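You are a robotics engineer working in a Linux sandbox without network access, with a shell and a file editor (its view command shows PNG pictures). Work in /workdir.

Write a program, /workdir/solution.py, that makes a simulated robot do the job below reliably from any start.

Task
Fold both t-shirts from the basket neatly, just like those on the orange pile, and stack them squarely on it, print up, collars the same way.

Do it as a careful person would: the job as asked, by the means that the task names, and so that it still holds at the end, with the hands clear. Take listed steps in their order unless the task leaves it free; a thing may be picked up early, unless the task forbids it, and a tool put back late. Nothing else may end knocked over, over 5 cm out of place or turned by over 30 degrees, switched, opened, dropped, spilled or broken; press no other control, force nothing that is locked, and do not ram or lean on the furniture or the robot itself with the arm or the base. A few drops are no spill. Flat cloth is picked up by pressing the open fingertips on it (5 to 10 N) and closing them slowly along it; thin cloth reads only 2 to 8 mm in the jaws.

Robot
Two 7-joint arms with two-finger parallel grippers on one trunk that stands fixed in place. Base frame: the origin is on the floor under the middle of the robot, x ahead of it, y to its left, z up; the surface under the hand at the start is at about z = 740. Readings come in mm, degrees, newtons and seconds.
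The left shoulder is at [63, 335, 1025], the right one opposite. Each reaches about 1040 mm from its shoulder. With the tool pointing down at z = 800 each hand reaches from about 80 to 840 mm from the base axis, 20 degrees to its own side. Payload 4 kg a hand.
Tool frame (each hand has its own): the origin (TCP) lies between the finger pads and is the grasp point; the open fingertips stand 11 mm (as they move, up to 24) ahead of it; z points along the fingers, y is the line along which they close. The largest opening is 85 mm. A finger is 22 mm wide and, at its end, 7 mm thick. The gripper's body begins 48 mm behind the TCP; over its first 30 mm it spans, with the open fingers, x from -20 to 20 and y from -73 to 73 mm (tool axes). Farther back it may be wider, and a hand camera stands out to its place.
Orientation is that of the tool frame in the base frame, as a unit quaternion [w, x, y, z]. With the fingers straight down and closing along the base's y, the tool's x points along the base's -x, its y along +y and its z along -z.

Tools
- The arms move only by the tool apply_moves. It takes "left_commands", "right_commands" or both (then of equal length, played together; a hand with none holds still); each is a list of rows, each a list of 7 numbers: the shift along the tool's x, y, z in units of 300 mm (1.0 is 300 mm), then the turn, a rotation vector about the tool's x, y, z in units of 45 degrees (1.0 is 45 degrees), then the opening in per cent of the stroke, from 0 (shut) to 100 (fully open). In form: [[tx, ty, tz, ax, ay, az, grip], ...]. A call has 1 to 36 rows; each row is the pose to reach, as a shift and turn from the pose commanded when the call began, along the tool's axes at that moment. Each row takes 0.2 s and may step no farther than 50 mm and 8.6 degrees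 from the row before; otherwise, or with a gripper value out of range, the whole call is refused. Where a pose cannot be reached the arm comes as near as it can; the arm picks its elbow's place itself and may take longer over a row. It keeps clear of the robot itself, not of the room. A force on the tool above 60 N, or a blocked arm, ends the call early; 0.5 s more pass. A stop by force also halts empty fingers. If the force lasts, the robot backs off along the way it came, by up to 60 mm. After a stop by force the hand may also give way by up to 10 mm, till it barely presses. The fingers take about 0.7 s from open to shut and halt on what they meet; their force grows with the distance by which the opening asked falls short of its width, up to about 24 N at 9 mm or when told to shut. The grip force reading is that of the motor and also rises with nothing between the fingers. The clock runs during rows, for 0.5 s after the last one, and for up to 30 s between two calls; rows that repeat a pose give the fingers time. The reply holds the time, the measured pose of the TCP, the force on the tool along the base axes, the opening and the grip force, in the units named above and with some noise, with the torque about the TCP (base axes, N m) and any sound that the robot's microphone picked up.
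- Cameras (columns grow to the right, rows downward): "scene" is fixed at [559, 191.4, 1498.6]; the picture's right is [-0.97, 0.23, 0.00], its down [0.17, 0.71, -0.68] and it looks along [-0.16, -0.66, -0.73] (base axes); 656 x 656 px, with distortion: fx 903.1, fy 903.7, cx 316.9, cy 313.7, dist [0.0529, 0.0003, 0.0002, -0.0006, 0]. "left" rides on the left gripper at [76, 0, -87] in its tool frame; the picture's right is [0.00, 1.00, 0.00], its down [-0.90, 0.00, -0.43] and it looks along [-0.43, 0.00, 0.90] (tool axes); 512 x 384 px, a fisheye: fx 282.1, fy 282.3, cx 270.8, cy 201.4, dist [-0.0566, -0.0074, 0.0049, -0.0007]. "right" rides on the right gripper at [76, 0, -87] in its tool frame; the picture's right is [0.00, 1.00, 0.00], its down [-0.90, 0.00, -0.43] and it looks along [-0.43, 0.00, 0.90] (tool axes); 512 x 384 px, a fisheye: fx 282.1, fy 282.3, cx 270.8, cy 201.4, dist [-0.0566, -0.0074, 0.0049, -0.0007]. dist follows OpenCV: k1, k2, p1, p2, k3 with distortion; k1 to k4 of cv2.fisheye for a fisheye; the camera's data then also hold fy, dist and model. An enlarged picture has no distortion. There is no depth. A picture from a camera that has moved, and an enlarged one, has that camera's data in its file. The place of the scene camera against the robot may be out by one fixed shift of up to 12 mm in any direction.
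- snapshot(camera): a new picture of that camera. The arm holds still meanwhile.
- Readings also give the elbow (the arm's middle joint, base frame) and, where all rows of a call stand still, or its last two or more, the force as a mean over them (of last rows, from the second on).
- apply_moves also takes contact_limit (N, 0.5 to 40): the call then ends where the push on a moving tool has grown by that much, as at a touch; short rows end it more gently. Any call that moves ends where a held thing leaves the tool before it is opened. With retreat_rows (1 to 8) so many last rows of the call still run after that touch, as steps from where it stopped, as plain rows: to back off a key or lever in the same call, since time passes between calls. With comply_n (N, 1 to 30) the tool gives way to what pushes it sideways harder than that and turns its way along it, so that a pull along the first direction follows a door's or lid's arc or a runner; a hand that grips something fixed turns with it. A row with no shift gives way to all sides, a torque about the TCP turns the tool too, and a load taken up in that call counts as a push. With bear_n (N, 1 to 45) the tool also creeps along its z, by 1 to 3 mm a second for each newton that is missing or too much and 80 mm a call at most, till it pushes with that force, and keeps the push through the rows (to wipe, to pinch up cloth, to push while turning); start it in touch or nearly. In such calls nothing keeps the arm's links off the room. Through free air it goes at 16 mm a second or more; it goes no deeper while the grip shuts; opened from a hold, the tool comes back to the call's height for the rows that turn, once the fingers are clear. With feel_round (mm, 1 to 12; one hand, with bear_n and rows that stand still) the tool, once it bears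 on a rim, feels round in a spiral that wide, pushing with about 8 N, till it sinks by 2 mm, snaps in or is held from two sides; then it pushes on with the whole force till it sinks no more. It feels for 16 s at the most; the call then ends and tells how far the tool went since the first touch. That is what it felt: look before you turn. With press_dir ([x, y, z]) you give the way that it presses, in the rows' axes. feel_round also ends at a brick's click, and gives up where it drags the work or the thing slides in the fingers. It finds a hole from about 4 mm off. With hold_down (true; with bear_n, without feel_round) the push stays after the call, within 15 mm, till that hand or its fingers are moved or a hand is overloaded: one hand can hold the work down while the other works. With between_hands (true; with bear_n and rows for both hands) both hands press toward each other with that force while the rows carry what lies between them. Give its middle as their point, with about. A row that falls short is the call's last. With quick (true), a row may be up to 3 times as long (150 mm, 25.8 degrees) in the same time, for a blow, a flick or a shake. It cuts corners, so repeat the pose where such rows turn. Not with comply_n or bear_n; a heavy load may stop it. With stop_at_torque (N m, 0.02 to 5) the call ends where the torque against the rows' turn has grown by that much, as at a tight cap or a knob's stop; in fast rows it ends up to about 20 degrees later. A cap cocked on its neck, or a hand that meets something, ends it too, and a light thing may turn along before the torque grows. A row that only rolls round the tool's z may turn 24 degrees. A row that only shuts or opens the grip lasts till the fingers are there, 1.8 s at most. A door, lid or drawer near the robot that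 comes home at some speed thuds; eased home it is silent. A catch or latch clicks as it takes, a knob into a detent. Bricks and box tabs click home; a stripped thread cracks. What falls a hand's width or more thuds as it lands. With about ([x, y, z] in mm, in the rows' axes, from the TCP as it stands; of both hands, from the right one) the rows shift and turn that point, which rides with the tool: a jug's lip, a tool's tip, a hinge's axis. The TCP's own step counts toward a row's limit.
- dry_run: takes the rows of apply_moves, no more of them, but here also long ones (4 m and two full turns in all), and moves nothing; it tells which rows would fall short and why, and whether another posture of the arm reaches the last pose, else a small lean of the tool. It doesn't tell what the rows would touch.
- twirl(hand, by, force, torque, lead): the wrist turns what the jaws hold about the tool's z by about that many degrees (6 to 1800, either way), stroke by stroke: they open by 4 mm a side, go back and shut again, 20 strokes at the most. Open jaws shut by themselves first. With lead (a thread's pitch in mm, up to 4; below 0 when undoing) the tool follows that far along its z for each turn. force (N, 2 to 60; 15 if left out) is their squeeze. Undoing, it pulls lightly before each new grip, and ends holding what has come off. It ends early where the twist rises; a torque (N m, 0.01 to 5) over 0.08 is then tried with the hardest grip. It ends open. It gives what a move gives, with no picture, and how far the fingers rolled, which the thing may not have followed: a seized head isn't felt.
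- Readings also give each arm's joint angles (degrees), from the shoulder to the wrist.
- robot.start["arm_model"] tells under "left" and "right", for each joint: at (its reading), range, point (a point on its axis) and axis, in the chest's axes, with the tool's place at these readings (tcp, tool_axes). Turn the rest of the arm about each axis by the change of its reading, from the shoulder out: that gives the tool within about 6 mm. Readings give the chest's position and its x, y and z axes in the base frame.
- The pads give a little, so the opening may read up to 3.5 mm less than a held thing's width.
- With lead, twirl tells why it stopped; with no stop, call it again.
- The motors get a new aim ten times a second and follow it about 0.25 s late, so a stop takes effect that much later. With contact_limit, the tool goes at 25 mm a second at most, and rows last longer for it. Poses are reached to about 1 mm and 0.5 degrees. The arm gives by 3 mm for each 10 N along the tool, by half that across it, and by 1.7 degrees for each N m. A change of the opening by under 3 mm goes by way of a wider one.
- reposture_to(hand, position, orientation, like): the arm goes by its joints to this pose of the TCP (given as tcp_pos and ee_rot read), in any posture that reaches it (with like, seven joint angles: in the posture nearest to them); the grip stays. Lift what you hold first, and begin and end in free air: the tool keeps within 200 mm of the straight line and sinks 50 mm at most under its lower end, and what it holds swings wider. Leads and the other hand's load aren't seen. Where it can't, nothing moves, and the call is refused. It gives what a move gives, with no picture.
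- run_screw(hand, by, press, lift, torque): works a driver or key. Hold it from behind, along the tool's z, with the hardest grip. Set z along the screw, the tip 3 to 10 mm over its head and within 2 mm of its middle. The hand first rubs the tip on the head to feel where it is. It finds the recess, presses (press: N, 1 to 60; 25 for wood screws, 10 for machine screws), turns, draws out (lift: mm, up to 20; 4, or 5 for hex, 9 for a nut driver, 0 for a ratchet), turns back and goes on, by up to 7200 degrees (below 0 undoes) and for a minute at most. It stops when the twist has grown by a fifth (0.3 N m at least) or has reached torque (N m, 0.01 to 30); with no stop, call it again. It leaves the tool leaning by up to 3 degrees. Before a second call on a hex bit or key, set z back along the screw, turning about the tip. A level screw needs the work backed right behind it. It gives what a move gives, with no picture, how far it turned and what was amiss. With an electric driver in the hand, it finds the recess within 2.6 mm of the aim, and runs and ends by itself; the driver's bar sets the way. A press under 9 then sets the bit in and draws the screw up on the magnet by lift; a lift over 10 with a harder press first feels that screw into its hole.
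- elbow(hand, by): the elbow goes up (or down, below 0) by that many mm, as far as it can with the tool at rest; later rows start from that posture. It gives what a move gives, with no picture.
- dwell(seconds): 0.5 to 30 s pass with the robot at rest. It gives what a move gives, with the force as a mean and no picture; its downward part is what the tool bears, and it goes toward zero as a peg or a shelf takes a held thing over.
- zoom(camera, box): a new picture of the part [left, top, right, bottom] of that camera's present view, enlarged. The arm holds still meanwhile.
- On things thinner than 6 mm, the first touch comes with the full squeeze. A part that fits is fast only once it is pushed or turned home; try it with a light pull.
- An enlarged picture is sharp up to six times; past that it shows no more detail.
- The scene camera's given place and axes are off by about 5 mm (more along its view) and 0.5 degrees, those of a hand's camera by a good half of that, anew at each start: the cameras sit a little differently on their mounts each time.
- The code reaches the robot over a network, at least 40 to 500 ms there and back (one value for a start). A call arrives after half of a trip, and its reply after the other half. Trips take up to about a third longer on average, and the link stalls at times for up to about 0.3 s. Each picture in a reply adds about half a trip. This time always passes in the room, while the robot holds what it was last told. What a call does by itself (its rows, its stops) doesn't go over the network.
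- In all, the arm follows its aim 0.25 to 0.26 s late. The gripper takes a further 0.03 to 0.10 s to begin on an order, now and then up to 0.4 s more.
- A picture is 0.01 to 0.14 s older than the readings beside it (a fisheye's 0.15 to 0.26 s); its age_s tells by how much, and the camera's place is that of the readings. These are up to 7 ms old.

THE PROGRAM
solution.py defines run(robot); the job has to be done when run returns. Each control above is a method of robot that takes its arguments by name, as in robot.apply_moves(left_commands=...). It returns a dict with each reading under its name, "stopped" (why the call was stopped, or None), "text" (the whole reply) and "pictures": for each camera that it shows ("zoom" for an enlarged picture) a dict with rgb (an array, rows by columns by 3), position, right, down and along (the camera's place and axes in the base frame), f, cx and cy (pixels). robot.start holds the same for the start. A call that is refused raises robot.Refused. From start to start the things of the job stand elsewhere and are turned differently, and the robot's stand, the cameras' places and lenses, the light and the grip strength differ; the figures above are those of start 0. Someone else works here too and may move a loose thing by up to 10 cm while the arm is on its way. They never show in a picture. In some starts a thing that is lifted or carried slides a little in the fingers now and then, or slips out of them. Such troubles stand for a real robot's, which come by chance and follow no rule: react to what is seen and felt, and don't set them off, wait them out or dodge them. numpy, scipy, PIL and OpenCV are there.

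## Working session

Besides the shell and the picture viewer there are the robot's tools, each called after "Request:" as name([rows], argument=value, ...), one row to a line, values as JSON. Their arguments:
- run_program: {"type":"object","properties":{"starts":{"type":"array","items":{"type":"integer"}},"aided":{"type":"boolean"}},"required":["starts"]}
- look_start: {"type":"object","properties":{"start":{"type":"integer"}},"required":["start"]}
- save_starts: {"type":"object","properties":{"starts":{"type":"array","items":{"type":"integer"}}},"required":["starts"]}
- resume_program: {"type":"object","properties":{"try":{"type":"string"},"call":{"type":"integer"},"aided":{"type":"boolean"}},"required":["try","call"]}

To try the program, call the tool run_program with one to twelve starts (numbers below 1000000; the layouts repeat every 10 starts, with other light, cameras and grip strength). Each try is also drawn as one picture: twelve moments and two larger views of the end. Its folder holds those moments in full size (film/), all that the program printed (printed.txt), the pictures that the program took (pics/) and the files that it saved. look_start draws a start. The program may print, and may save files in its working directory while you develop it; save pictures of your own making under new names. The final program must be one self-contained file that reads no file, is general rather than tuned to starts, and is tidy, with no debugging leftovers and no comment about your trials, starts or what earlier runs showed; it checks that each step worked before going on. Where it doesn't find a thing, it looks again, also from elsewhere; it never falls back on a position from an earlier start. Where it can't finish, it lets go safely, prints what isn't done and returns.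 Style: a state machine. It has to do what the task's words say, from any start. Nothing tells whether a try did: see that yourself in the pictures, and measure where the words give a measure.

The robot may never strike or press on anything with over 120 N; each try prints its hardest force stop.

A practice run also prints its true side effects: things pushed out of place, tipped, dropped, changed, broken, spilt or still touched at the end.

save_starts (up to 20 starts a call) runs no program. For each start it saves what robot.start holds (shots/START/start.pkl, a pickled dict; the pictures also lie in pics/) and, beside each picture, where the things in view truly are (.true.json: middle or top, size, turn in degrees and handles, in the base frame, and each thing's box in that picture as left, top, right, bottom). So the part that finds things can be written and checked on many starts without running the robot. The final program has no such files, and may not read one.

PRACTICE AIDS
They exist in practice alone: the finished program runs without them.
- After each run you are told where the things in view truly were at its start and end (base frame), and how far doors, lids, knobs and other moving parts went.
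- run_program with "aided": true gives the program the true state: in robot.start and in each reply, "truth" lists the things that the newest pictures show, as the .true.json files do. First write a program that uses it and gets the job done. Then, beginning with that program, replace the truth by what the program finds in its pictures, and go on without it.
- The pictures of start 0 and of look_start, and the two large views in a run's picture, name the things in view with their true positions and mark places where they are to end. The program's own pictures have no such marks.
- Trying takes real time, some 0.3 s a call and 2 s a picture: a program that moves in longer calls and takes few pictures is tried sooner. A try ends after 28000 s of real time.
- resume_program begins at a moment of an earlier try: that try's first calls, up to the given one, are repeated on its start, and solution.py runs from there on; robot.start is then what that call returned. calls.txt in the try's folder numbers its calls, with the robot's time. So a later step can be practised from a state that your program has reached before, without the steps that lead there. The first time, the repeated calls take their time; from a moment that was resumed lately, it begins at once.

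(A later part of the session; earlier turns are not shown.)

```bash
cd /workdir; wc -l src/*; cat src/a_motion.py
```

```text
  384 src/a_motion.py
  376 src/b_vision.py
  549 src/c_job.py
 1309 total
"""Folds the t-shirts from the basket and stacks them on the pile.

Lengths are in mm and angles in degrees, in the base frame. A hand's pose is the row
[x, y, z, yaw, lean_x, lean_y, opening]: the place of the shut fingertips, the heading of
the camera's side of the hand, and the way in which the fingers tilt from straight down.
"""
import itertools
import time  #D
from dataclasses import dataclass
from operator import itemgetter

import cv2
import numpy as np
from scipy import ndimage
from scipy.optimize import least_squares
from scipy.spatial.transform import Rotation

T0 = time.time()  #D
np.set_printoptions(precision=1, suppress=True, linewidth=200, legacy="1.25")  #D
def log(*a): print(__import__("re").sub(r"(\.\d\d)\d+|array|origin=|frame=", r"\1", " ".join(map(str, a))), file=open("log.txt", "a"))  #D
HANDS = ("left", "right")
SIDE = {"left": 1, "right": -1}
OTHER = {"left": "right", "right": "left"}
SHOULDER = {hand: np.array([60.0, 330.0 * SIDE[hand], 1025.0]) for hand in HANDS}
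UPPER_ARM, FOREARM, HAND_LENGTH = 421.0, 314.4, 333.5
TIP = 24.0                      # from the TCP to the shut fingertips
OPEN = 85.0
TABLE = 740.0
HOVER = TABLE + 135             # above all that lies on the table
ELBOW_ROOM = 105.0              # from the middle of an elbow to the wall
UP = np.array([0.0, 0.0, 1.0])

# Balls that cover a shut hand: their places in the tool's axes, from the fingertips, and radii.
HAND_BALLS = np.array([[0, 1, -12, 12], [0, -1, -12, 12], [0, 13, -58, 20], [0, -13, -58, 20],
                       [0, 0, -100, 42], [0, 0, -150, 46], [0, 0, -210, 46], [0, 0, -270, 46],
                       [0, 0, -333, 52], [76, 0, -111, 34], [-48, 0, -165, 34]], float)
LINK_STEPS = np.linspace(0, 1, 6)[:-1]
ELBOW_BALL = len(HAND_BALLS) + len(LINK_STEPS)
BALL_RADII = np.r_[HAND_BALLS[:, 3], np.full(2 * len(LINK_STEPS), 50.0)]


class OutOfReach(Exception):
    """The arms cannot do a step as the shirt lies; nothing has moved."""


class Setback(Exception):
    """A step did not work; the job lets go, looks again and goes on from what it sees."""


# ---------------------------------------------------------------- geometry

def unit(angle):
    return np.array([np.cos(np.radians(angle)), np.sin(np.radians(angle))])


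def heading(vector):
    return float(np.degrees(np.arctan2(vector[1], vector[0])))


def wrap(angle, period=360.0):
    return (angle + period / 2) % period - period / 2


def length(vectors):
    return np.linalg.norm(vectors, axis=-1)


def pose(xy, z, yaw, lean=(0, 0), opening=0):
    return np.array([xy[0], xy[1], z, yaw, lean[0], lean[1], opening], float)


def arc(first, last, height, count=6):
    """Poses on a half ellipse from one pose to another, as a flap's edge goes round its fold."""
    turn = np.linspace(0, np.pi, count + 1)[1:, None]
    path = first + (last - first) * turn / np.pi
    path[:, :2] = first[:2] + (last[:2] - first[:2]) * (1 - np.cos(turn)) / 2
    path[:, 2] += height * np.sin(turn[:, 0])
    return list(path)


@dataclass
class Frame:
    """A place on the table. Its coordinates run across (to the right) and along its heading."""
    origin: np.ndarray
    angle: float

    def axes(self):
        return np.array([unit(self.angle - 90), unit(self.angle)])

    def world(self, points):
        return self.origin + np.asarray(points, float) @ self.axes()

    def local(self, points):
        return (np.asarray(points, float) - self.origin) @ self.axes().T

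    def way(self, across, along):
        return np.array([across, along], float) @ self.axes()


# ---------------------------------------------------------------- arm model

def tool_axes(poses):
    poses = np.atleast_2d(poses)
    zero = np.zeros(len(poses))
    lean = Rotation.from_rotvec(np.c_[poses[:, 5], -poses[:, 4], zero], degrees=True)
    yaw = Rotation.from_rotvec(np.c_[zero, zero, poses[:, 3]], degrees=True)
    return (lean * yaw).as_matrix() * [1, -1, -1]


def arm_shape(hand, poses):
    """Ball centres, shoulder-to-wrist distance and joint angles, with the elbow on top."""
    poses = np.atleast_2d(poses)
    axes, shoulder = tool_axes(poses), SHOULDER[hand]
    wrist = poses[:, :3] - HAND_LENGTH * axes[:, :, 2]
    reach = length(wrist - shoulder)
    out = (wrist - shoulder) / reach[:, None]
    level = np.cross(UP, out)
    level /= length(level)[:, None]
    along = np.minimum((reach**2 + UPPER_ARM**2 - FOREARM**2) / (2 * reach), UPPER_ARM)
    upper = along[:, None] * out + np.sqrt(UPPER_ARM**2 - along**2)[:, None] * np.cross(out, level)
    fore = wrist - shoulder - upper
    opened = HAND_BALLS[:, :3] + np.sign(HAND_BALLS[:, :3]) * [0, 0.5, 0] * poses[:, 6, None, None]
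    balls = np.concatenate([
        poses[:, None, :3] + opened @ axes.transpose(0, 2, 1),
        shoulder + LINK_STEPS[:, None] * upper[:, None],
        shoulder + upper[:, None] + LINK_STEPS[:, None] * fore[:, None]], axis=1)

    ahead = np.cross(level, UP)
    fore /= length(fore)[:, None]
    seen = np.stack([np.cross(level, fore), level, fore], axis=1) @ (axes * [-1, -1, 1])
    sign = np.where(seen[:, 0, 2] < 0, -1, 1)
    lift = np.arctan2((upper * ahead).sum(1), upper[:, 2])
    bend = np.arctan2((fore * ahead).sum(1), fore[:, 2]) % (2 * np.pi) - lift
    joints = np.degrees(np.c_[
        -SIDE[hand] * np.arctan2(out[:, 1], out[:, 0]), lift, 0 * lift, bend,
        SIDE[hand] * np.arctan2(sign * seen[:, 1, 2], sign * seen[:, 0, 2]),
        sign * np.arccos(np.clip(seen[:, 2, 2], -1, 1)),
        SIDE[hand] * np.arctan2(sign * seen[:, 2, 1], -sign * seen[:, 2, 0])])
    return balls, reach, joints


def strain(paths, room):
    """By how much each pose of the paths comes too near a limit, the room or the other arm."""
    excess, shapes = [], []
    for hand, path in paths.items():
        balls, reach, joints = arm_shape(hand, path)
        shapes.append(balls)
        excess += [(reach - 700) / 2, (295 - reach) / 2, np.abs(joints[:, 5]) - 106,
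                   (10 - (room.gap(balls) - BALL_RADII).min(1)) / 4,
                   (TABLE + 15 - (balls[:, 4:, 2] - BALL_RADII[4:]).min(1)) / 4]
    if len(shapes) == 2:
        gaps = length(shapes[0][:, :, None] - shapes[1][:, None]) - BALL_RADII - BALL_RADII[:, None]
        excess.append((60 - gaps.min((1, 2))) / 5)
    return np.maximum(excess, 0).ravel()


def ease(paths, room, first="free"):
    """Leans the hands as little as the arms need. Gives the paths and a cost.

    The first pose may be "free", "fixed", or "level": with the fingertips flat on the table.
    """
    def leaned(change):
        result = {hand: np.array(path) for hand, path in paths.items()}
        for path, extra in zip(result.values(), change):
            path[:, 4:6] += extra
        return result

    def residuals(flat):
        change = flat.reshape(shape)
        trial = leaned(change)
        tilts = [Frame(0, path[0, 3]).local(path[0, 4:6]) / (3, 12) for path in trial.values() if first == "level"]
        return np.r_[flat / 40, np.diff(change, axis=1).ravel() / 15, np.ravel(tilts),
                     change[:, 0].ravel() * 5 * (first == "fixed"), strain(trial, room)]

    shape = len(paths), max(map(len, paths.values())), 2
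    found = least_squares(residuals, np.zeros(np.prod(shape)), x_scale=10, max_nfev=25, ftol=1e-3)
    return leaned(found.x.reshape(shape)), found.cost


def fit_paths(paths, room):
    """Eases paths that begin with a pinch, with the best side for each camera. Gives them and their strain."""
    choices = []
    for flips in itertools.product((0, 180), repeat=len(paths)):
        turned = {hand: np.array(path) + [0, 0, 0, flip, 0, 0, 0] for (hand, path), flip in zip(paths.items(), flips)}
        eased, cost = ease(turned, room, "level")
        for hand, path in eased.items():
            joints = arm_shape(hand, path)[2]
            roll = np.abs(np.unwrap(wrap(joints[:, 6] + joints[:, 4] * np.cos(np.radians(joints[:, 5]))), period=360)).max()
            cost += roll / 200 + (max(0, roll - 135) / 8)**2
        choices.append((cost, eased))
    best = min(choices, key=itemgetter(0))[1]
    return best, strain(best, room).max()


# ---------------------------------------------------------------- moving

@dataclass
class Grip:
    """Where jaws close on cloth: one finger stays on the spot, the other comes from the heading `out`."""
    spot: np.ndarray
    out: float
    width: float = 38.0
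    floor: float = TABLE
    push: float = 8.0
    lean: tuple = (0, 0)

    def shut(self, rise=0.0):
        return pose(self.spot, self.floor + rise, self.out + 90, self.lean)

    def stance(self, shut, opening, z):
        """The pose, turned like `shut`, in which the lowest corner of the open fingers is at z."""
        axes = tool_axes(shut)[0]
        drawn_back = 56.8 - np.sqrt(57**2 - (opening / 2 - 5.1)**2)
        place = np.r_[self.spot + unit(self.out) * opening / 2, z] + drawn_back * axes[:, 2]
        place[2] += abs(axes[2, 1]) * (opening / 2 + 7) + abs(axes[2, 0]) * 9
        return np.r_[place, shut[3:6], opening]


class Arms:
    """The two arms, with the pose that each was last told to take."""

    def __init__(self, robot, room):
        self.robot, self.room = robot, room
        self.reply = robot.start
        self.aim = {hand: self.measured(hand, 0.0, min(self.opening(hand), OPEN)) for hand in HANDS}

    def opening(self, hand):
        return self.reply[hand + "_opening"]

    def force(self, hand):
        return np.array(self.reply[hand + "_ft_force"], float)

    def holds(self, hand):
        return self.aim[hand][6] == 0 and self.opening(hand) > 0.75

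    def measured(self, hand, near_yaw, opening):
        w, x, y, z = self.reply[hand + "_ee_rot"]
        axes = Rotation.from_quat([x, y, z, w]).as_matrix()
        fingers = axes[:, 2]
        lean = unit(heading(fingers)) * np.degrees(np.arctan2(length(fingers[:2]), -fingers[2]))
        yaw = heading(Rotation.from_rotvec([-lean[1], lean[0], 0], degrees=True).apply(axes[:, 0]))
        tip = np.array(self.reply[hand + "_tcp_pos"], float) + TIP * fingers
        return pose(tip, tip[2], near_yaw + wrap(yaw - near_yaw), lean, opening)

    def follow(self, paths, step=40.0, **options):
        """Moves the hands together through their lists of poses."""
        keys = {hand: np.vstack([self.aim[hand], path]) for hand, path in paths.items()}
        counts = 1
        for key in keys.values():
            key[0, 3] = key[1, 3] + wrap(key[0, 3] - key[1, 3])
            change = np.diff(key, axis=0)
            counts = np.maximum(counts, np.ceil(np.maximum(length(change[:, :3]) / step, length(change[:, 3:6]) / 7)))
        marks = np.r_[0, np.cumsum(counts)]
        times = np.arange(1, marks[-1] + 1)
        rows = {hand: np.array([np.interp(times, marks, column) for column in key.T]).T for hand, key in keys.items()}
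        done = 0
        while done < len(times):
            ahead = {hand: row[done:done + 36] for hand, row in rows.items()}
            count = min(self.rows_clear_of_wall(hand, path) for hand, path in ahead.items())
            self.play({hand: path[:count] for hand, path in ahead.items()}, options)
            done = len(times) if self.reply["stopped"] else done + count

    def elbow_track(self, hand, path):
        """Where the elbow goes as the arm follows a path with the least motion of its joints."""
        model, track = self.robot.start["arm_model"][hand], []
        turns = np.radians(np.subtract(self.reply[hand + "_joint angles"], model["at"]))
        for goal, goal_axes in zip(path, tool_axes(path)):
            for _ in range(2):
                points = np.vstack([model["point"], model["tcp"]]) + self.robot.start["chest position"]
                axes = np.vstack([model["axis"], model["tool_axes"]])
                for joint, angle in enumerate(turns):
                    turn = Rotation.from_rotvec(angle * axes[joint]).as_matrix().T
                    points[joint:], axes[joint:] = points[joint] + (points[joint:] - points[joint]) @ turn, axes[joint:] @ turn
                error = np.r_[goal[:3] - TIP * goal_axes[:, 2] - points[7], Rotation.from_matrix(goal_axes @ axes[7:]).as_rotvec()]
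                turns += np.linalg.pinv(np.c_[np.cross(axes[:7], points[7] - points[:7]), axes[:7]].T) @ error
            track.append(points[3])
        return np.array(track)

    def rows_clear_of_wall(self, hand, path):
        """How many rows can be played before the elbow swings out to the wall; raises it if that helps."""
        def first_crowded():
            limit = np.minimum(self.room.wall() + ELBOW_ROOM, arm_shape(hand, path)[0][:, ELBOW_BALL, 1] - 25)
            return np.r_[self.elbow_track(hand, path)[:, 1] < limit, True].argmax()

        if self.room.basket is None or first_crowded() == len(path):
            return len(path)
        if self.reply[hand + "_elbow"][1] < arm_shape(hand, self.aim[hand])[0][0, ELBOW_BALL, 1] - 40:
            log("  elbow up", hand, self.reply[hand + "_elbow"], first_crowded(), len(path))  #D
            self.reply = self.robot.elbow(hand=hand, by=200)
        return min(len(path), max(2, first_crowded()))

    def play(self, paths, options):
        commands = {}
        for hand, path in paths.items():
            begin, axes = tool_axes(self.aim[hand])[0], tool_axes(path)
            shifts = (path[:, :3] - TIP * axes[:, :, 2] - self.aim[hand][:3] + TIP * begin[:, 2]) @ begin
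            turns = Rotation.from_matrix(begin.T @ axes).as_rotvec(degrees=True)
            commands[hand + "_commands"] = np.c_[shifts / 300, turns / 45, np.clip(path[:, 6] / 0.85, 0, 100)].tolist()
        t, t0, elb = time.time(), self.reply["time_s"], {h: self.elbow_track(h, p)[-1] for h, p in paths.items()}  #D
        self.reply = self.robot.apply_moves(**commands, **options)
        cut_short = self.reply["stopped"] or "short by" in self.reply["text"]
        note = ""  #D
        for hand, path in paths.items():
            goal, force = path[-1], self.force(hand)
            reached = self.measured(hand, goal[3], goal[6])
            note += f" | {hand[0]} {reached[:6]} err {reached[:3] - goal[:3]} o {self.opening(hand)} F {force} E {np.round(self.reply[hand + '_elbow'])} d{self.reply[hand + '_elbow'][1] - elb[hand][1]:.0f}"  #D
            pressing = length(force) > 3
            if pressing:
                fingers = tool_axes(reached)[0, :, 2]
                reached[:3] -= 0.15 * (force + fingers * (force @ fingers))
            last_step = goal - (path[-2] if len(path) > 1 else self.aim[hand])
            settled = length(last_step[:3]) < 15 and length(wrap(last_step[3:6])) < 2 and not pressing
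            self.aim[hand] = goal + (1.0 if cut_short else 0.6 * settled) * (reached - goal)
        log(f"  {self.reply['time_s']:.1f}: {len(path)} rows {self.reply['time_s'] - t0:.1f}s/{time.time() - t:.0f}", self.reply["stopped"] or "", note, *[l for l in self.reply["text"].split("\n") if not l.startswith(("left_", "right_", "chest", "time_s")) and "allow a turn" not in l])  #D
        if cut_short and "contact_limit" not in options:
            if max(length(self.aim[hand][:3] - path[-1, :3]) for hand, path in paths.items()) > 8:
                raise Setback("a move fell short")

    def travel(self, goals):
        """Takes empty hands through free air, each with its elbow on top."""
        for hand in 2 * sorted(goals, key=lambda hand: length(goals[hand][:3] - SHOULDER[hand])):
            goal = goals[hand]
            if length(goal[:3] - self.aim[hand][:3]) + length(wrap(goal[3:6] - self.aim[hand][3:6])) < 4:
                continue
            axes = tool_axes(goal)[0]
            x, y, z, w = Rotation.from_matrix(axes).as_quat().tolist()
            t, t0 = time.time(), self.reply["time_s"]  #D
            try:
                self.reply = self.robot.reposture_to(hand=hand, position=(goal[:3] - TIP * axes[:, 2]).tolist(),
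                                                     orientation=[w, x, y, z], like=arm_shape(hand, goal)[2][0].tolist())
            except self.robot.Refused as refusal:  #D
                log("  refused", hand, goal, refusal)  #D
                continue  #D
            except self.robot.Refused:
                continue
            reached = self.measured(hand, goal[3], self.aim[hand][6])
            log(f"  {self.reply['time_s']:.1f}: travel {self.reply['time_s'] - t0:.1f}s/{time.time() - t:.0f}", hand, goal, arm_shape(hand, goal)[2][0].round(), self.reply[hand + "_joint angles"], self.reply["stopped"] or "")  #D
            self.aim[hand] = reached if self.reply["stopped"] else np.r_[goal[:6], reached[6]]
            if self.reply["stopped"]:
                raise Setback("an arm was stopped on its way")
        refused = {hand: [goal] for hand, goal in goals.items() if length(goal[:3] - self.aim[hand][:3]) > 4}
        if refused:
            self.follow(refused)

    def pinch(self, grips, paths):
        """Presses the open fingertips down, closes them slowly and checks that each has cloth."""
        def stances(share, heights):
            return {hand: [grip.stance(paths[hand][0], part * grip.width, floor[hand] + z) for part, z in zip(share, heights)]
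                    for hand, grip in grips.items()}

        floor = {hand: grip.floor for hand, grip in grips.items()}
        self.travel({hand: path[0] for hand, path in stances([1], [HOVER - TABLE]).items()})
        self.follow(stances([1] * 3, [120, 90, 66]))
        above = stances([1], [8])
        self.follow(above, contact_limit=15)
        if any(self.aim[hand][2] > above[hand][0][2] + 12 for hand in grips):
            raise Setback("something is in the way of the fingers")
        for heights in ([4, 0, 0], [0, 0], [0, 0]):
            self.follow(stances([1] * 3, heights), step=8)
            pushes = {hand: self.force(hand)[2] for hand in grips}
            floor = {hand: floor[hand] + 0.3 * (pushes[hand] - grip.push) for hand, grip in grips.items()}
            if all(pushes[hand] > grip.push - 4 for hand, grip in grips.items()):
                break
        self.follow(stances([*np.linspace(1, 0, 7), 0, 0], [0] * 7 + [3, 10]))
        self.check_hold(grips)

    def check_hold(self, hands):
        if not all(self.holds(hand) for hand in hands):
            raise Setback("a hand has no cloth")

    def release(self, ways, width, brush=0.0):
        """Opens the finger on the side `way` of each hand, so that the cloth falls flat; the other brushes its edge over."""
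        paths = {}
        for hand, way in ways.items():
            here, axes = self.aim[hand], tool_axes(self.aim[hand])[0]
            aside = axes[:, 1] * np.sign(axes[:2, 1] @ way)
            steps = [(0, 0, 0, 0), (0.2, 0, 0, 0), (0.55, 0, 0, 0), (1, 0, 0, 0), (1, 3, 0.5, 0), (1, 6, 1, 0),
                     (1, 20, 1, 20), (1, 20, 1, 60), (1, 20, 1, 99)]
            moves = np.array([np.r_[aside * width / 2, 0, 0, 0, width], np.r_[-axes[:, 2], 0, 0, 0, 0],
                              pose(brush * way, 0, 0), pose((0, 0), 1, 0)])
            paths[hand] = here + steps @ moves
            paths[hand][-1][6] = OPEN
        self.follow({hand: path[1:] for hand, path in ease(paths, self.room, "fixed")[0].items()})
```

```bash
cd /workdir; sed -n 1,420p src/c_job.py
```

```text
# ---------------------------------------------------------------- the job

SHIRTS = 2
MOST_STEPS = 220
LONG_ENOUGH = 400.0             # a shirt drawn out this long has two corners for its ends
MOST_CROSSING = 24.0            # how far the line between the hands may be turned past straight ahead
LOOSE, ONE_SIDE, STRIP, BUNDLE, LIFTED, PLACED = range(6)       # how far the work on a shirt has come


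def nearest_yaw(yaw, wanted):
    return yaw + wrap(wanted - yaw, 180)


def swing_round(grips, frame, hang, z):
    """Poses that lift two grips to z and bring them side by side to `hang`, across and along in a frame."""
    span = grips["left"].spot - grips["right"].spot
    middle = grips["right"].spot + span / 2
    first, last = (wrap(angle - 90) + 90 for angle in (heading(span), heading(frame.way(hang[0], 0))))
    paths = {hand: [] for hand in grips}
    for height, way, share in ((0.2, 0.0, 0.0), (0.5, 0.2, 0.5), (1.0, 0.6, 0.9), (1.0, 1.0, 1.0)):
        centre = middle + way * (frame.world([0, hang[1]]) - middle)
        half = unit(first + share * (last - first)) * ((1 - way) * length(span) / 2 + way * hang[0])
        for hand, grip in grips.items():
            yaw = grip.shut()[3]
            turn = nearest_yaw(yaw + last - first, hang[2]) - yaw
            paths[hand].append(pose(centre + SIDE[hand] * half, TABLE + height * (z - TABLE), yaw + share * turn))
    return paths


class Job:
    """A state machine: each state is a method that returns the next one."""

    def __init__(self, robot):
        self.robot = robot
        self.room = Room()
        self.arms = Arms(robot, self.room)
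        self.stacked = 0
        self.stage = LOOSE
        self.last = None        # the last step that pinched the shirt
        self.held = []          # where the hands last had the shirt, or missed it
        self.tails = []         # the edge that hung lowest each time it was laid out
        self.misses = self.vain_looks = self.retakes = 0
        self.choices = iter(())
        self.sighting = self.shirt = self.hold = None

    def run(self):
        state = self.survey
        for self.step in range(MOST_STEPS):  #D
            log(f"== {self.step} {state.__name__} t={self.arms.reply['time_s']:.0f} real={time.time() - T0:.0f}")  #D
            if dev_stop(self, state): return  #D
            try: state = state()  #D
            except OutOfReach: TRACE[-1] = f"({TRACE[-1]})"; state = next(self.choices, self.look_again)  #D
            except (Setback, self.robot.Refused) as trouble: log("SETBACK", trouble); TRACE.append(f"!{trouble}"); state = self.recover  #D
            if state is None: return  #D
        for steps_left in range(MOST_STEPS, 0, -1):
            try:
                state = state() if steps_left > 3 else self.finish()
            except OutOfReach:
                state = next(self.choices, self.look_again)
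            except (Setback, self.robot.Refused):
                state = self.recover
            if state is None:
                return

    # ------------------------------------------------------------ helpers

    def look_down(self, hand, xy, z=1090.0, lean=15.0):
        """Takes a picture with the hand's camera over a point."""
        goal = pose(np.array(xy) - [45, 0], z + 50 * self.vain_looks, 0, (lean, 0), OPEN)
        self.arms.travel({hand: ease({hand: [goal]}, self.room)[0][hand][0]})
        return self.picture(hand)

    def picture(self, hand):
        return dev_truth(self.robot.snapshot(camera=hand))["pictures"][hand]  #D
        return self.robot.snapshot(camera=hand)["pictures"][hand]

    def glance(self, frame, edge, z, limit):
        """Finds an edge near its expected place, past the cloth that both hands hold. Gives its frame, or None."""
        view = View([self.picture(hand) for hand in HANDS], z)
        for region in view.cloths():
            sighting = Sighting(view, region, ~view.seen)
            found = sighting.refine(frame, edge)
            log("  glance", sighting.share(found, edge, 11), frame.local(found.world(edge[:, :2].mean(0))) - edge[:, :2].mean(0), found.angle - frame.angle); sketch(f"g{self.step:02d}.png", sighting, None, found.world(edge[::2, :2]), "glance")  #D
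            if sighting.share(found, edge, 11) > 0.6 and length((found.world(edge[:, :2]) - frame.world(edge[:, :2])).mean(0)) < limit:
                return found
        return None

    def park(self, *hands):
        places = {"left": 430.0, "right": max(-380.0, self.room.wall() + 200)}
        self.arms.travel({hand: pose((430, places[hand]), 1050, 0, (10, 0), OPEN) for hand in hands})

    def take(self, step, plans):
        """Pinches by the first plan that is easy for the arms, else by the least hard one.

        A plan is the grips, the paths that follow and a note. Gives the eased paths and that note.
        """
        tried = []
        for grips, paths, note in itertools.islice(plans, 8):
            paths, worst = fit_paths({hand: [grip.stance(grip.shut(), grip.width, grip.floor), *paths[hand]]
                                      for hand, grip in grips.items()}, self.room)
            hardness = worst + max(0, *(length(path[0, 4:6]) - 34 for path in paths.values())) / 6
            log("  plan", round(hardness, 1), round(worst, 1), note, {h: (g.spot.round(), round(g.out), paths[h][0, 3:6].round()) for h, g in grips.items()})  #D
            tried.append((hardness, grips, paths, note))
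            if hardness < 1:
                break
        if not any(plan[0] < 3 for plan in tried):
            raise OutOfReach()
        _, grips, paths, note = min(tried, key=itemgetter(0))
        if self.sighting: sketch(f"s{self.seen_at:02d}.png", self.sighting, self.shirt, [g.spot for g in grips.values()], f"{self.step} {TRACE[-1]}")  #D
        self.held, self.misses = [grip.spot for grip in grips.values()], self.misses + 1
        self.park(*(hand for hand in HANDS if hand not in grips))
        self.arms.pinch(grips, paths)
        self.last, self.misses, self.vain_looks = step, 0, 0
        return {hand: path[1:] for hand, path in paths.items()}, note

    def carry(self, paths, part=slice(None), **options):
        self.arms.follow({hand: path[part] for hand, path in paths.items()}, **options)
        self.arms.check_hold(paths)

    def let_go(self, ways, width=40.0, brush=0.0):
        self.held = [self.arms.aim[hand][:2] for hand in ways]
        self.arms.release(ways, width, brush)
        return self.inspect

    def edge_grip(self, hand, edge, way, width=36.0, floor=TABLE):
        """A grip just inside an edge that faces `way`, deeper after a miss.

        It is turned as far as it takes to keep the fingers clear, and level where the hand must lean to reach.
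        """
        width += 10 * min(self.misses, 2)
        middle = edge - (width / 2 - 6) * unit(way)
        reach = middle - SHOULDER[hand][:2]
        lean = unit(heading(reach)) * max(0, length(reach) - 695) / 5.5

        def cost(turn):
            knuckles = middle + np.outer([-1, 1], unit(way + turn)) * (width / 2 + 15)
            clear = min(self.room.gap(np.c_[knuckles, [TABLE + 40] * 2]).min(), 32)
            return abs(turn) / 6 - clear + 2 * max(0, abs(lean @ unit(way + turn)) - 6)

        out = way + min(range(-90, 91, 5), key=cost)
        return Grip(middle - width / 2 * unit(out), out, width, floor)

    def tip_grip(self, hand, region, tip, floor=TABLE):
        return self.edge_grip(hand, tip, region.pointing(tip), 38, floor)

    def drag_plan(self, hand, grip, centre, height, angles):
        """Hangs the shirt from one grip and lays it down the lane, toward the robot."""
        needs = [(0, -25, 30, 6), (60, 20, 25, 10), (-60, 20, 25, 10), (110, 150, 20, 25), (-110, 150, 20, 25),
                 (130, 330, 20, 25), (-130, 330, 20, 25), (0, 500, 80, 20)]
        handles = [("right", (0, 0)), ("left", (0, 470)), (hand, (0, 0)), (hand, (0, 490))]
        frame = self.room.places(needs, handles, angles)[0][1]
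        first, top = grip.shut(90), TABLE + height
        yaw = nearest_yaw(first[3], frame.angle + 90)
        over = (grip.spot + centre) / 2
        path = [first, pose(over, TABLE + 300, first[3]), pose(centre, top, first[3]),
                pose(frame.world([0, 440]), top - 15, yaw), pose(frame.world([0, 510]), TABLE + 490, yaw),
                pose(frame.world([0, 470]), TABLE + 400, yaw), pose(frame.world([0, 80]), TABLE + 50, yaw),
                pose(frame.origin, TABLE + 18, yaw, frame.way(0, 15))]
        return {hand: grip}, {hand: path}, frame

    # ------------------------------------------------------------ states that look

    def survey(self):
        """Finds the basket, the pile and the table's edge."""
        arms, room = self.arms, self.room
        arms.follow({"left": [np.r_[420, 250, 1080, arms.aim["left"][3:6], OPEN]],
                     "right": [np.r_[max(arms.aim["right"][0], 380), -300, 1080, arms.aim["right"][3:6], OPEN]]})
        for shift in np.array([(0, 0), (-100, -80), (80, 100)]):
            arms.travel({"left": pose(shift + (460, 270), 1180, 0, (18, 0), OPEN),
                         "right": pose(shift + (500, -120), 1190, 0, (20, 0), OPEN)})
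            lane = [self.picture("right")]
            room.see_basket(lane)
            if room.basket is not None and room.see_pile([self.picture("left")]):
                room.see_edge(lane)
                return self.inspect
        print("The basket or the pile was not found.")
        return None

    def look_again(self):
        """Nothing was found that can be done: looks once more, from higher up."""
        self.vain_looks += 1
        return self.survey if self.vain_looks < 3 else self.finish

    def inspect(self):
        """Looks over the table and picks the step that suits the shirt as it lies."""
        room = self.room
        if self.arms.aim["right"][1] > room.lane() + 40:
            self.park("right")
        room.see_pile([self.look_down("left", room.pile.origin + [20, 0])])
        pictures = [self.look_down("right", (room.edge + x, room.lane()), lean=lean) for x, lean in ((150, 14), (430, 22))]
        room.see_basket(pictures)
        view = View([*pictures, self.look_down("left", (room.edge + 430, room.lane() + 310), lean=22)], TABLE + 6)
        unknown = room.hidden(view)
        cloths = [region for region in view.cloths(~unknown) if room.clearance(region.points).max() > 20]
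        if not cloths:
            self.sighting = None  #D
            self.choices = iter([self.check_pile if self.stage >= LIFTED else self.fetch])
        else:
            self.sighting = Sighting(view, cloths[0], unknown)
            sketch(f"s{self.step:02d}.png", self.sighting, None, [], f"{self.step}"); self.seen_at = self.step  #D
            self.choices = itertools.chain(self.foldings(), self.unfoldings())
        return next(self.choices)

    def foldings(self):
        """The step that follows the folds begun, if the shirt has the shape that they should give it."""
        sighting = self.sighting
        if self.misses > 2:
            return
        if self.stage >= BUNDLE and 26000 < sighting.region.area < 52000:
            yield self.stack
        if self.stage >= STRIP:
            frame, size = fit_box(sighting.outline, self.shirt.angle)
            straight = np.mean(np.abs(box_distance(frame.local(sighting.outline), size)) < 10)
            log("  strip", frame, size, straight)  #D
            if straight > 0.8 and abs(size[0] - 2 * CREASE) < 22 and abs(size[1] - SHIRT_LENGTH) < 30:
                self.shirt = Frame(frame.world([0, -size[1] / 2]), frame.angle)
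                yield self.fold_in_half
        if self.stage >= ONE_SIDE:
            self.shirt = sighting.refine(self.shirt, ONE_SIDE_FOLDED)
            log("  one side", self.shirt, sighting.share(self.shirt, ONE_SIDE_FOLDED, 11))  #D
            if sighting.share(self.shirt, ONE_SIDE_FOLDED, 11) > 0.75:
                yield self.fold_second_side

    def unfoldings(self):
        """The steps that make use of the edges that lie in the open, the best first."""
        sighting, share = self.sighting, self.sighting.share
        self.stage = LOOSE
        if self.misses > 2:
            yield self.draw_out
        hem = sighting.hem()
        tops = [(sighting.match(edge), edge) for edge in (np.vstack([SHOULDERS, sleeve]) for sleeve in SLEEVES)]
        top, top_edge = max(tops, key=lambda entry: share(*entry))
        self.shirt = max((sighting.refine(frame, FLAT) for frame in (hem, top) if frame), key=lambda frame: share(frame, FLAT))
        body, sleeves = share(self.shirt, BODY), min(share(self.shirt, sleeve, 14) for sleeve in SLEEVES)
        log("  hem", hem, "top", top, share(top, top_edge), "body", body, "sleeves", sleeves, "long", length(np.diff(sighting.ends(), axis=0)))  #D
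        leeway = 0.02 * min(len(self.tails), 8)
        if body > 0.91 - leeway and sleeves > 0.55 - 5 * leeway and abs(wrap(self.shirt.angle - 180)) < 45:
            if not sighting.shows_print(self.shirt.world([0, 260]), 90):
                yield self.fold_first_side

        holds = []
        if hem and not (self.last == self.spread and self.tails[-1] == SHIRT_LENGTH):
            holds.append(sighting.hold_by_hem(hem))
        if share(top, top_edge) > 0.775 or body > 0.75:
            holds.append(sighting.hold_by_shoulders(self.shirt if body > 0.75 else top))
        holds = [hold for hold in holds if all(sighting.region(spot - 15 * unit(way)) < 0 for spot, way in hold.places)]
        log("  holds", holds)  #D
        for self.hold in holds:
            yield self.spread
        if self.last != self.turn_aside:
            for self.hold in reversed(holds):
                yield self.turn_aside
        if self.last != self.stretch and length(np.subtract(*sighting.ends())) > LONG_ENOUGH:
            yield self.stretch
        yield self.draw_out

    # ------------------------------------------------------------ states that unfold

    def fetch(self):
        """Takes a shirt out of the basket by a part that sticks out."""
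        room = self.room
        pictures = [self.look_down("right", room.basket.world([-70, along])) for along in (110, -110)]
        room.see_basket(pictures)
        cloths = View(pictures, TABLE + 12).cloths(room.from_basket(MAP) < 0)
        if not cloths:
            return self.look_again

        def remoteness(points):
            return length(points - room.basket.origin) / 600 + sum(length(points - spot) < 60 for spot in self.held)

        cloth = min(cloths, key=lambda region: remoteness(region.centre))
        self.stage, self.tails, self.last = LOOSE, [], None
        return self.drag(self.fetch, (self.drag_plan("right", self.tip_grip("right", cloth, tip, TABLE + 4), cloth.centre, 580, (0, 10))
                                      for tip in cloth.tips(remoteness)))

    def draw_out(self):
        """Hangs the shirt from the tip farthest from the last hold; its lowest point is then a corner."""
        region = self.sighting.region

        def dullness(points):
            apart = np.min([length(points - spot) for spot in self.held or [region.centre]], axis=0)
            return (self.sighting.unknown(points) < 8) + (self.room.clearance(points) < 10) - apart / 800

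        return self.drag(self.draw_out, (self.drag_plan(hand, self.tip_grip(hand, region, tip), region.centre, 540, (10, 20, 30))
                                         for tip in region.tips(dullness)
                                         for hand in sorted(HANDS, key=lambda hand: length(tip - SHOULDER[hand][:2]))))

    def drag(self, step, plans):
        paths, frame = self.take(step, plans)
        self.carry(paths, step=46)
        return self.let_go({hand: frame.way(0, -1) for hand in paths})

    def stretch(self):
        """Holds the shirt taut by two opposite corners and lays it down with only that one crease."""
        ends = [(end, self.sighting.region.pointing(end)) for end in self.sighting.ends()]
        return self.lay_sideways(self.stretch, ends, 250, 320, (105, 110, 115))

    def turn_aside(self):
        """Lays the open edge along the lane, where the hands can change ends and so turn the shirt over."""
        return self.lay_sideways(self.turn_aside, self.hold.places, 165 if self.hold.tail == 0 else 143, 260, (90, 95))

    def lay_sideways(self, step, places, widest, drop, angles):
        """Hangs the shirt from two places, draws them apart till it is taut and lays it down toward the left."""
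        needs = [(side * across, along, clear, slack) for side in (1, -1) for across, along, clear, slack in
                 ((widest + 10, 0, 25, 8), (215, 20, 40, 15), (110, 15, 20, 15), (40, 50, 10, 30), (180, -200, 15, 20), (150, -drop, 40, 15))]
        handles = [("left", (widest - 15, 0)), ("right", (15 - widest, 0)), ("left", (widest - 50, -200)), ("right", (50, -270))]
        frame = self.room.places(needs, handles, angles)[0][1]
        places = sorted(places, key=lambda place: -place[0] @ unit(70))
        grips = {hand: self.edge_grip(hand, *place) for hand, place in zip(HANDS, places)}
        half = length(grips["left"].spot - grips["right"].spot) / 2 - 5
        paths = swing_round(grips, frame, (half, 120 - drop, frame.angle), TABLE + 380)
        for hand, path in paths.items():
            path += [pose(frame.world([SIDE[hand] * half, along]), TABLE + z, path[-1][3])
                     for along, z in ((-drop, drop), (-50, 50), (0, 18))]
            for step_pose in path[1:]:
                step_pose[4:6] = frame.way(-SIDE[hand] * 10, 0)
        paths, _ = self.take(step, [(grips, paths, frame)])
        self.carry(paths, slice(4), step=46)

        apart = {hand: np.r_[frame.way(SIDE[hand], 0), np.zeros(5)] for hand in HANDS}
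        self.carry({hand: [path[3] + (widest - half) * apart[hand]] for hand, path in paths.items()}, step=3, contact_limit=3)
        gained = length(self.arms.aim["left"][:2] - self.arms.aim["right"][:2]) / 2 - 4 - half
        log("  stretched", half, gained)  #D
        self.carry(ease({hand: path[4:] + gained * apart[hand] for hand, path in paths.items()}, self.room)[0])
        return self.let_go({hand: apart[hand][:2] for hand in HANDS})

    def spread(self):
        """Hangs the shirt from an open edge and lays it flat, print down and collar toward the robot."""
        hold, tail = self.hold, self.hold.tail
        grips = {hand: self.edge_grip(hand, *place, 33) for hand, place in zip(HANDS, hold.places[::-1 if hold.print_up else 1])}
        span = grips["left"].spot - grips["right"].spot
        log("  span", heading(span), length(span))  #D
        if abs(wrap(heading(span) - 90)) > 90 + MOST_CROSSING:
            raise OutOfReach()
        half = min(length(span) / 2 + 6, 160 if tail == 0 else 139)
        drop, way = abs(hold.along - tail), np.sign(hold.along - tail)

        def plan(frame):
            paths = swing_round(grips, frame, (half, tail + way * 40, frame.angle + 90), TABLE + drop + 80)
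            for hand, path in paths.items():
                side, yaw = SIDE[hand], path[-1][3]
                path += [pose(frame.world([side * half, tail + way * gone]), TABLE + z, yaw - side * way * toe, frame.way(-side * 10, -way * back))
                         for gone, z, toe, back in ((-30, drop + 35, 0, 0), (10, drop - 25, 0, 0), (drop - 50, 50, 15, 15), (drop, 17, 25, 25))]
            return grips, paths, frame

        needs = [(side * across, along, clear, slack) for side in (1, -1) for across, along, clear, slack in
                 ((160, 0, 20, 8), (185, 45, 25, 8), (160, 150, 15, 8), (197, 244, 8, 12), (240, 324, 10, 14),
                  (178, 350, 34, 4), (205, 390, 20, 12), (110, 405, 15, 12), (55, SHIRT_LENGTH, 25, 8))]
        handles = [(hand, (side * across, along)) for hand, side in SIDE.items()
                   for across, along in ((130, 36), (172, 350), (-172, 330), (-130, 130))]
        places = self.room.places(needs, handles, range(165, 201, 5))
        places.sort(key=lambda place: place[0] + ((place[1].angle - 180) / 15)**2)
        paths, frame = self.take(self.spread, (plan(frame) for _, frame in places[:3]))
        self.tails.append(tail)
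        self.carry(paths, slice(5))
        self.carry(paths, slice(5, None))
        return self.let_go({hand: frame.way(0, way) for hand in HANDS})

    # ------------------------------------------------------------ states that fold

    def fold_first_side(self):
        self.stage = ONE_SIDE
        return self.fold_side("left")

    def fold_second_side(self):
        self.stage = STRIP
        return self.fold_side("right")

    def fold_side(self, own):
        """Folds one side over the back, one hand on its sleeve and one on its hem corner."""
        frame, region, side = self.shirt, self.sighting.region, SIDE[own]
        normal, outward, down = frame.way(*SLEEVE_NORMAL * [side, 1]), frame.way(side, 0), frame.way(0, -1)
        top, to_cuff = frame.world(SLEEVE_TOP * [side, 1]), unit(heading(normal) - side * 90)
        spare = max(0, (region.edge_near(top - 18 * normal + 35 * to_cuff, to_cuff, 35) - top) @ to_cuff - 24)
        sleeves = [(region.edge_near(top + share * spare * to_cuff, normal, 28), heading(normal)) for share in (1, 0.5, 0)]
        cuff = region.edge_near(frame.world([side * 200, 298]), to_cuff, 35), heading(to_cuff)
        if abs(self.edge_grip(own, *cuff).out - cuff[1]) < 50 and self.sighting.unknown(cuff[0]) > 10:
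            sleeves.insert(0, cuff)
        hem = frame.local(region.edge_near(frame.world([side * 125, 0]), down))[1]
        corner = region.edge_near(frame.world([side * HALF_WIDTH, hem + 42]), outward)

        def plan(hands, sleeve):
            grips, paths = {hands[0]: self.edge_grip(hands[0], *sleeve),
                            hands[1]: self.edge_grip(hands[1], corner, heading(frame.way(side, 0.25)))}, {}
            for hand, slack, lean in zip(hands, (20, 16), (35, 25)):
                first = grips[hand].shut(12)
                across, along = frame.local(first[:2])
                turn = wrap(2 * (frame.angle - grips[hand].out) - side * 90) - side * 90
                goal = frame.world([side * (2 * CREASE + slack) - across, along])
                last = pose(goal, TABLE + 20, first[3] + turn, lean * unit(grips[hand].out + turn))
                paths[hand] = arc(first, last, 0.8 * (side * across - CREASE) - 6)
            return grips, paths, {hand: unit(2 * frame.angle - grip.out) for hand, grip in grips.items()}

        paths, ways = self.take(self.fold_side, (plan(hands, sleeve) for hands in ((own, OTHER[own]), (OTHER[own], own))
                                                 for sleeve in sleeves))
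        self.carry(paths)
        return self.let_go(ways, brush=22)

    def fold_in_half(self):
        """Draws the strip within easy reach and lays its collar end on its hem, which turns the print up."""
        strip, region, room, grips = self.shirt, self.sighting.region, self.room, {}
        tips = strip.local(region.outline)[:, 1].max()
        for hand, side in SIDE.items():
            flank = region.edge_near(strip.world([side * CREASE, tips - 45]), strip.way(side, 0))
            end = region.edge_near(flank + strip.way(-side * 17, 30), strip.way(0, 1))
            bite = 30 + 8 * self.misses
            grips[hand] = Grip(end - strip.way(0, bite), strip.angle, bite + 8, lean=strip.way(-side * 15, 0))
        middle = strip.local((grips["left"].spot + grips["right"].spot) / 2) * [0, 1]

        def towed(drag, veer):
            """The cost of a drag and the frame that it ends in: the strip swings into line like a trailer."""
            angle = strip.angle + veer * (1 - np.exp(-drag / 265))
            frame = Frame(strip.world(middle) + drag * unit(strip.angle + veer) - middle[1] * unit(angle), angle)
            far = [length(frame.world([side * 165, 20]) - SHOULDER[hand][:2]) - 680 for hand, side in SIDE.items()]
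            flanks = frame.world(list(itertools.product((125, -125), (20, 210, 330, 430))))
            tight = -np.minimum(room.from_basket(flanks), room.from_pile(flanks))
            return np.maximum([*far, *tight, *tight], 0).sum() / 10 + drag / 100 + abs(veer) / 15, frame

        def landing(drawn, frame):
            return frame.world(frame.local(drawn[:2]) * [1, -1] + [0, tips - 3])
```

```bash
cd /workdir; sed -n 420,549p src/c_job.py
```

```text
            return frame.world(frame.local(drawn[:2]) * [1, -1] + [0, tips - 3])

        def plan(frame):
            paths = {}
            for hand, grip in grips.items():
                inward = frame.way(-SIDE[hand] * 15, 0)
                drawn = pose(frame.world(strip.local(grip.spot) + [2 * SIDE[hand], 0]), TABLE + 30, frame.angle + 90, inward)
                last = pose(landing(drawn, frame), TABLE + 24, drawn[3], inward + frame.way(0, 30))
                paths[hand] = [grip.shut(25) + pose(strip.way(0, 6), 0, 0), drawn, *arc(drawn, last, 110, 8)]
            return grips, paths, frame

        tows = [min((towed(drag, veer) for veer in range(-24, 25, 6)), key=itemgetter(0)) for drag in range(15, 256, 30)]
        paths, frame = self.take(self.fold_in_half, (plan(frame) for _, frame in sorted(tows, key=itemgetter(0))))
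        self.stage = BUNDLE
        self.carry(paths, slice(7))
        hem = (self.glance(frame, HEM_END, TABLE + 6, 70) or frame).origin
        found = Frame(hem, heading(frame.world(middle) - hem))
        for path in paths.values():
            path[7:, :2] += np.outer((0.7, 1, 1), landing(path[1], found) - path[-1, :2])
        self.carry(ease({hand: path[6:] for hand, path in paths.items()}, room, "fixed")[0], slice(1, None))
        return self.let_go({hand: found.way(0, -1) for hand in HANDS}, 50, brush=22)

    # ------------------------------------------------------------ states that stack

    def stack(self):
        """Hangs the folded shirt from its open end and lays it on the pile, fold first."""
        room = self.room
        self.park("right")
        if not room.see_pile([self.look_down("left", room.pile.origin + [20, 0])]):
            return self.look_again
        view = View([self.look_down("left", self.sighting.region.centre + [20, 0], 1060)], TABLE + 14)
        cloths = view.cloths(~room.hidden(view))
        found = cloths and find_folded(view, cloths[0])
        log("  bundle", found, found and box_distance(found[0].local(cloths[0].outline), FOLDED_SIZE).max())  #D
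        if not found or box_distance(found[0].local(cloths[0].outline), FOLDED_SIZE).max() > 28:
            return next(self.choices)
        bundle, size, _ = found
        hang, carried = size[1] - 48, room.pile_top + size[1] + 15
        source, target = Frame(bundle.world([0, -size[1] / 2]), bundle.angle), Frame(room.pile.world([0, 10 - size[1] / 2]), room.pile.angle)

        def lay(frame, top):
            return [(frame, 15, carried, 0), (frame, 15, top + hang + 10, 0), (frame, 32, top + hang - 15, 0),
                    (frame, 0.62 * hang, top + 0.62 * hang, 10), (frame, hang - 15, top + 50, 20), (frame, hang, top + 20, 30)]

        def poses(steps):
            return {hand: [pose(frame.world([-side * 53, along]), z, frame.angle + 90, frame.way(side * 15, -back))
                           for frame, along, z, back in steps] for hand, side in SIDE.items()}

        grips = {hand: Grip(source.world([-side * 51, hang]), source.angle, 56, lean=source.way(side * 15, 0)) for hand, side in SIDE.items()}
        lift = [(source, hang - 20, TABLE + 80, 0), (source, hang - 90, TABLE + 160, 0), (source, 20, carried, 0)]
        paths, _ = self.take(self.stack, [(grips, poses(lift + lay(target, room.pile_top)), target)])
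        self.stage = LIFTED
        self.carry(paths, slice(3))
        self.carry(paths, slice(3, 4))
        pile = Frame(room.pile.world([0, FOLDED_SIZE[1] / 2 - SHIRT_LENGTH]), room.pile.angle)
        if self.glance(pile, COLLAR_END, room.pile_top, 35) is None and self.retakes < 2:
            self.retakes += 1
            back = poses(lay(source, TABLE))
            for hand, path in back.items():
                for step_pose in path:
                    step_pose[3] = paths[hand][0, 3]
            self.carry(ease(back, room)[0], step=30)
            return self.let_go({hand: source.way(0, 1) for hand in HANDS}, 60)
        self.carry(paths, slice(4, None), step=30)
        self.stage = PLACED
        self.let_go({hand: target.way(0, 1) for hand in HANDS}, 60)
        return self.check_pile

    def check_pile(self):
        room = self.room
        self.park("right")
        self.look_down("left", room.pile.origin + [20, 0]); self.robot.zoom(camera="left", box=[150, 30, 390, 270])  #D
        if not room.see_pile_grown([self.look_down("left", room.pile.origin + [20, 0])]):
            self.retakes += 1
            return self.take_off if self.retakes < 8 else self.finish
        if self.stage == PLACED:
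            self.stacked += 1
            room.pile_top += FOLDED_HEIGHT
        self.stage = LOOSE
        return self.inspect if self.stacked < SHIRTS else self.finish

    def take_off(self):
        """Draws a badly laid shirt off the pile, reaching no deeper than it takes to get hold of it."""
        pile = self.room.pile
        self.sighting = None  #D
        grip = Grip(pile.world([0, -30]), pile.angle, 60, self.room.pile_top + max(3, 19 - 8 * self.misses), push=0)
        return self.drag(self.take_off, [self.drag_plan("left", grip, pile.origin, 540, (10, 20, 30))])

    # ------------------------------------------------------------ states that let go

    def recover(self):
        self.empty_hands()
        return self.survey if self.room.edge is None else self.inspect

    def finish(self):
        self.empty_hands()
        if self.room.edge is not None:
            self.park("right", "left")

    def empty_hands(self):
        """Lays down what the hands still hold, over the free lane, and lifts them clear."""
        arms, room = self.arms, self.room
        holding = [hand for hand in HANDS if arms.holds(hand)]
        for hand in set(HANDS) - set(holding):
            here = arms.aim[hand]
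            arms.follow({hand: [np.r_[here[:2], max(here[2], HOVER), here[3:6], opening] for opening in (max(here[6], 20), OPEN)]})
        if holding:
            if min(arms.aim[hand][2] for hand in holding) > TABLE + 100:
                self.park(*set(HANDS) - set(holding))
                shift = np.array([room.edge + 280, room.lane()]) - np.mean([arms.aim[hand][:2] for hand in holding], axis=0)
                arms.follow(ease({hand: [pose(arms.aim[hand][:2] + shift, z, arms.aim[hand][3]) for z in (arms.aim[hand][2], TABLE + 60)]
                                  for hand in holding}, room)[0])
            arms.release({hand: unit(arms.aim[hand][3] + 90) for hand in holding}, 30)


def run(robot):
    job = Job(robot)
    job.run()
    print(" ".join(TRACE), f"t={job.arms.reply['time_s']:.0f} real={time.time() - T0:.0f}")  #D
    if job.stacked < SHIRTS:
        print(f"Not done: {SHIRTS - job.stacked} of {SHIRTS} shirts are not folded and stacked.")
TRACE = []  #D
def dev_truth(r):  #D
    for t in r.get("truth", []):  #D
        if "shirt" in t["name"]: print(r.get("time_s"), t, file=open("truth.txt", "a"))  #D
    return r  #D
def dev_stop(job, state):  #D
    if state != job.inspect: TRACE.append(state.__name__.replace("fold_", "").replace("_side", "") + ("SH"[job.hold.tail > 0] + "^" * int(job.hold.print_up) if state in (job.spread, job.turn_aside) else ""))  #D
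    return state not in (job.inspect, job.recover, job.check_pile, job.finish) and (time.time() - T0 > LIMIT or __import__("os").path.exists("/workdir/STOP"))  #D
LIMIT = 4200  #D
```

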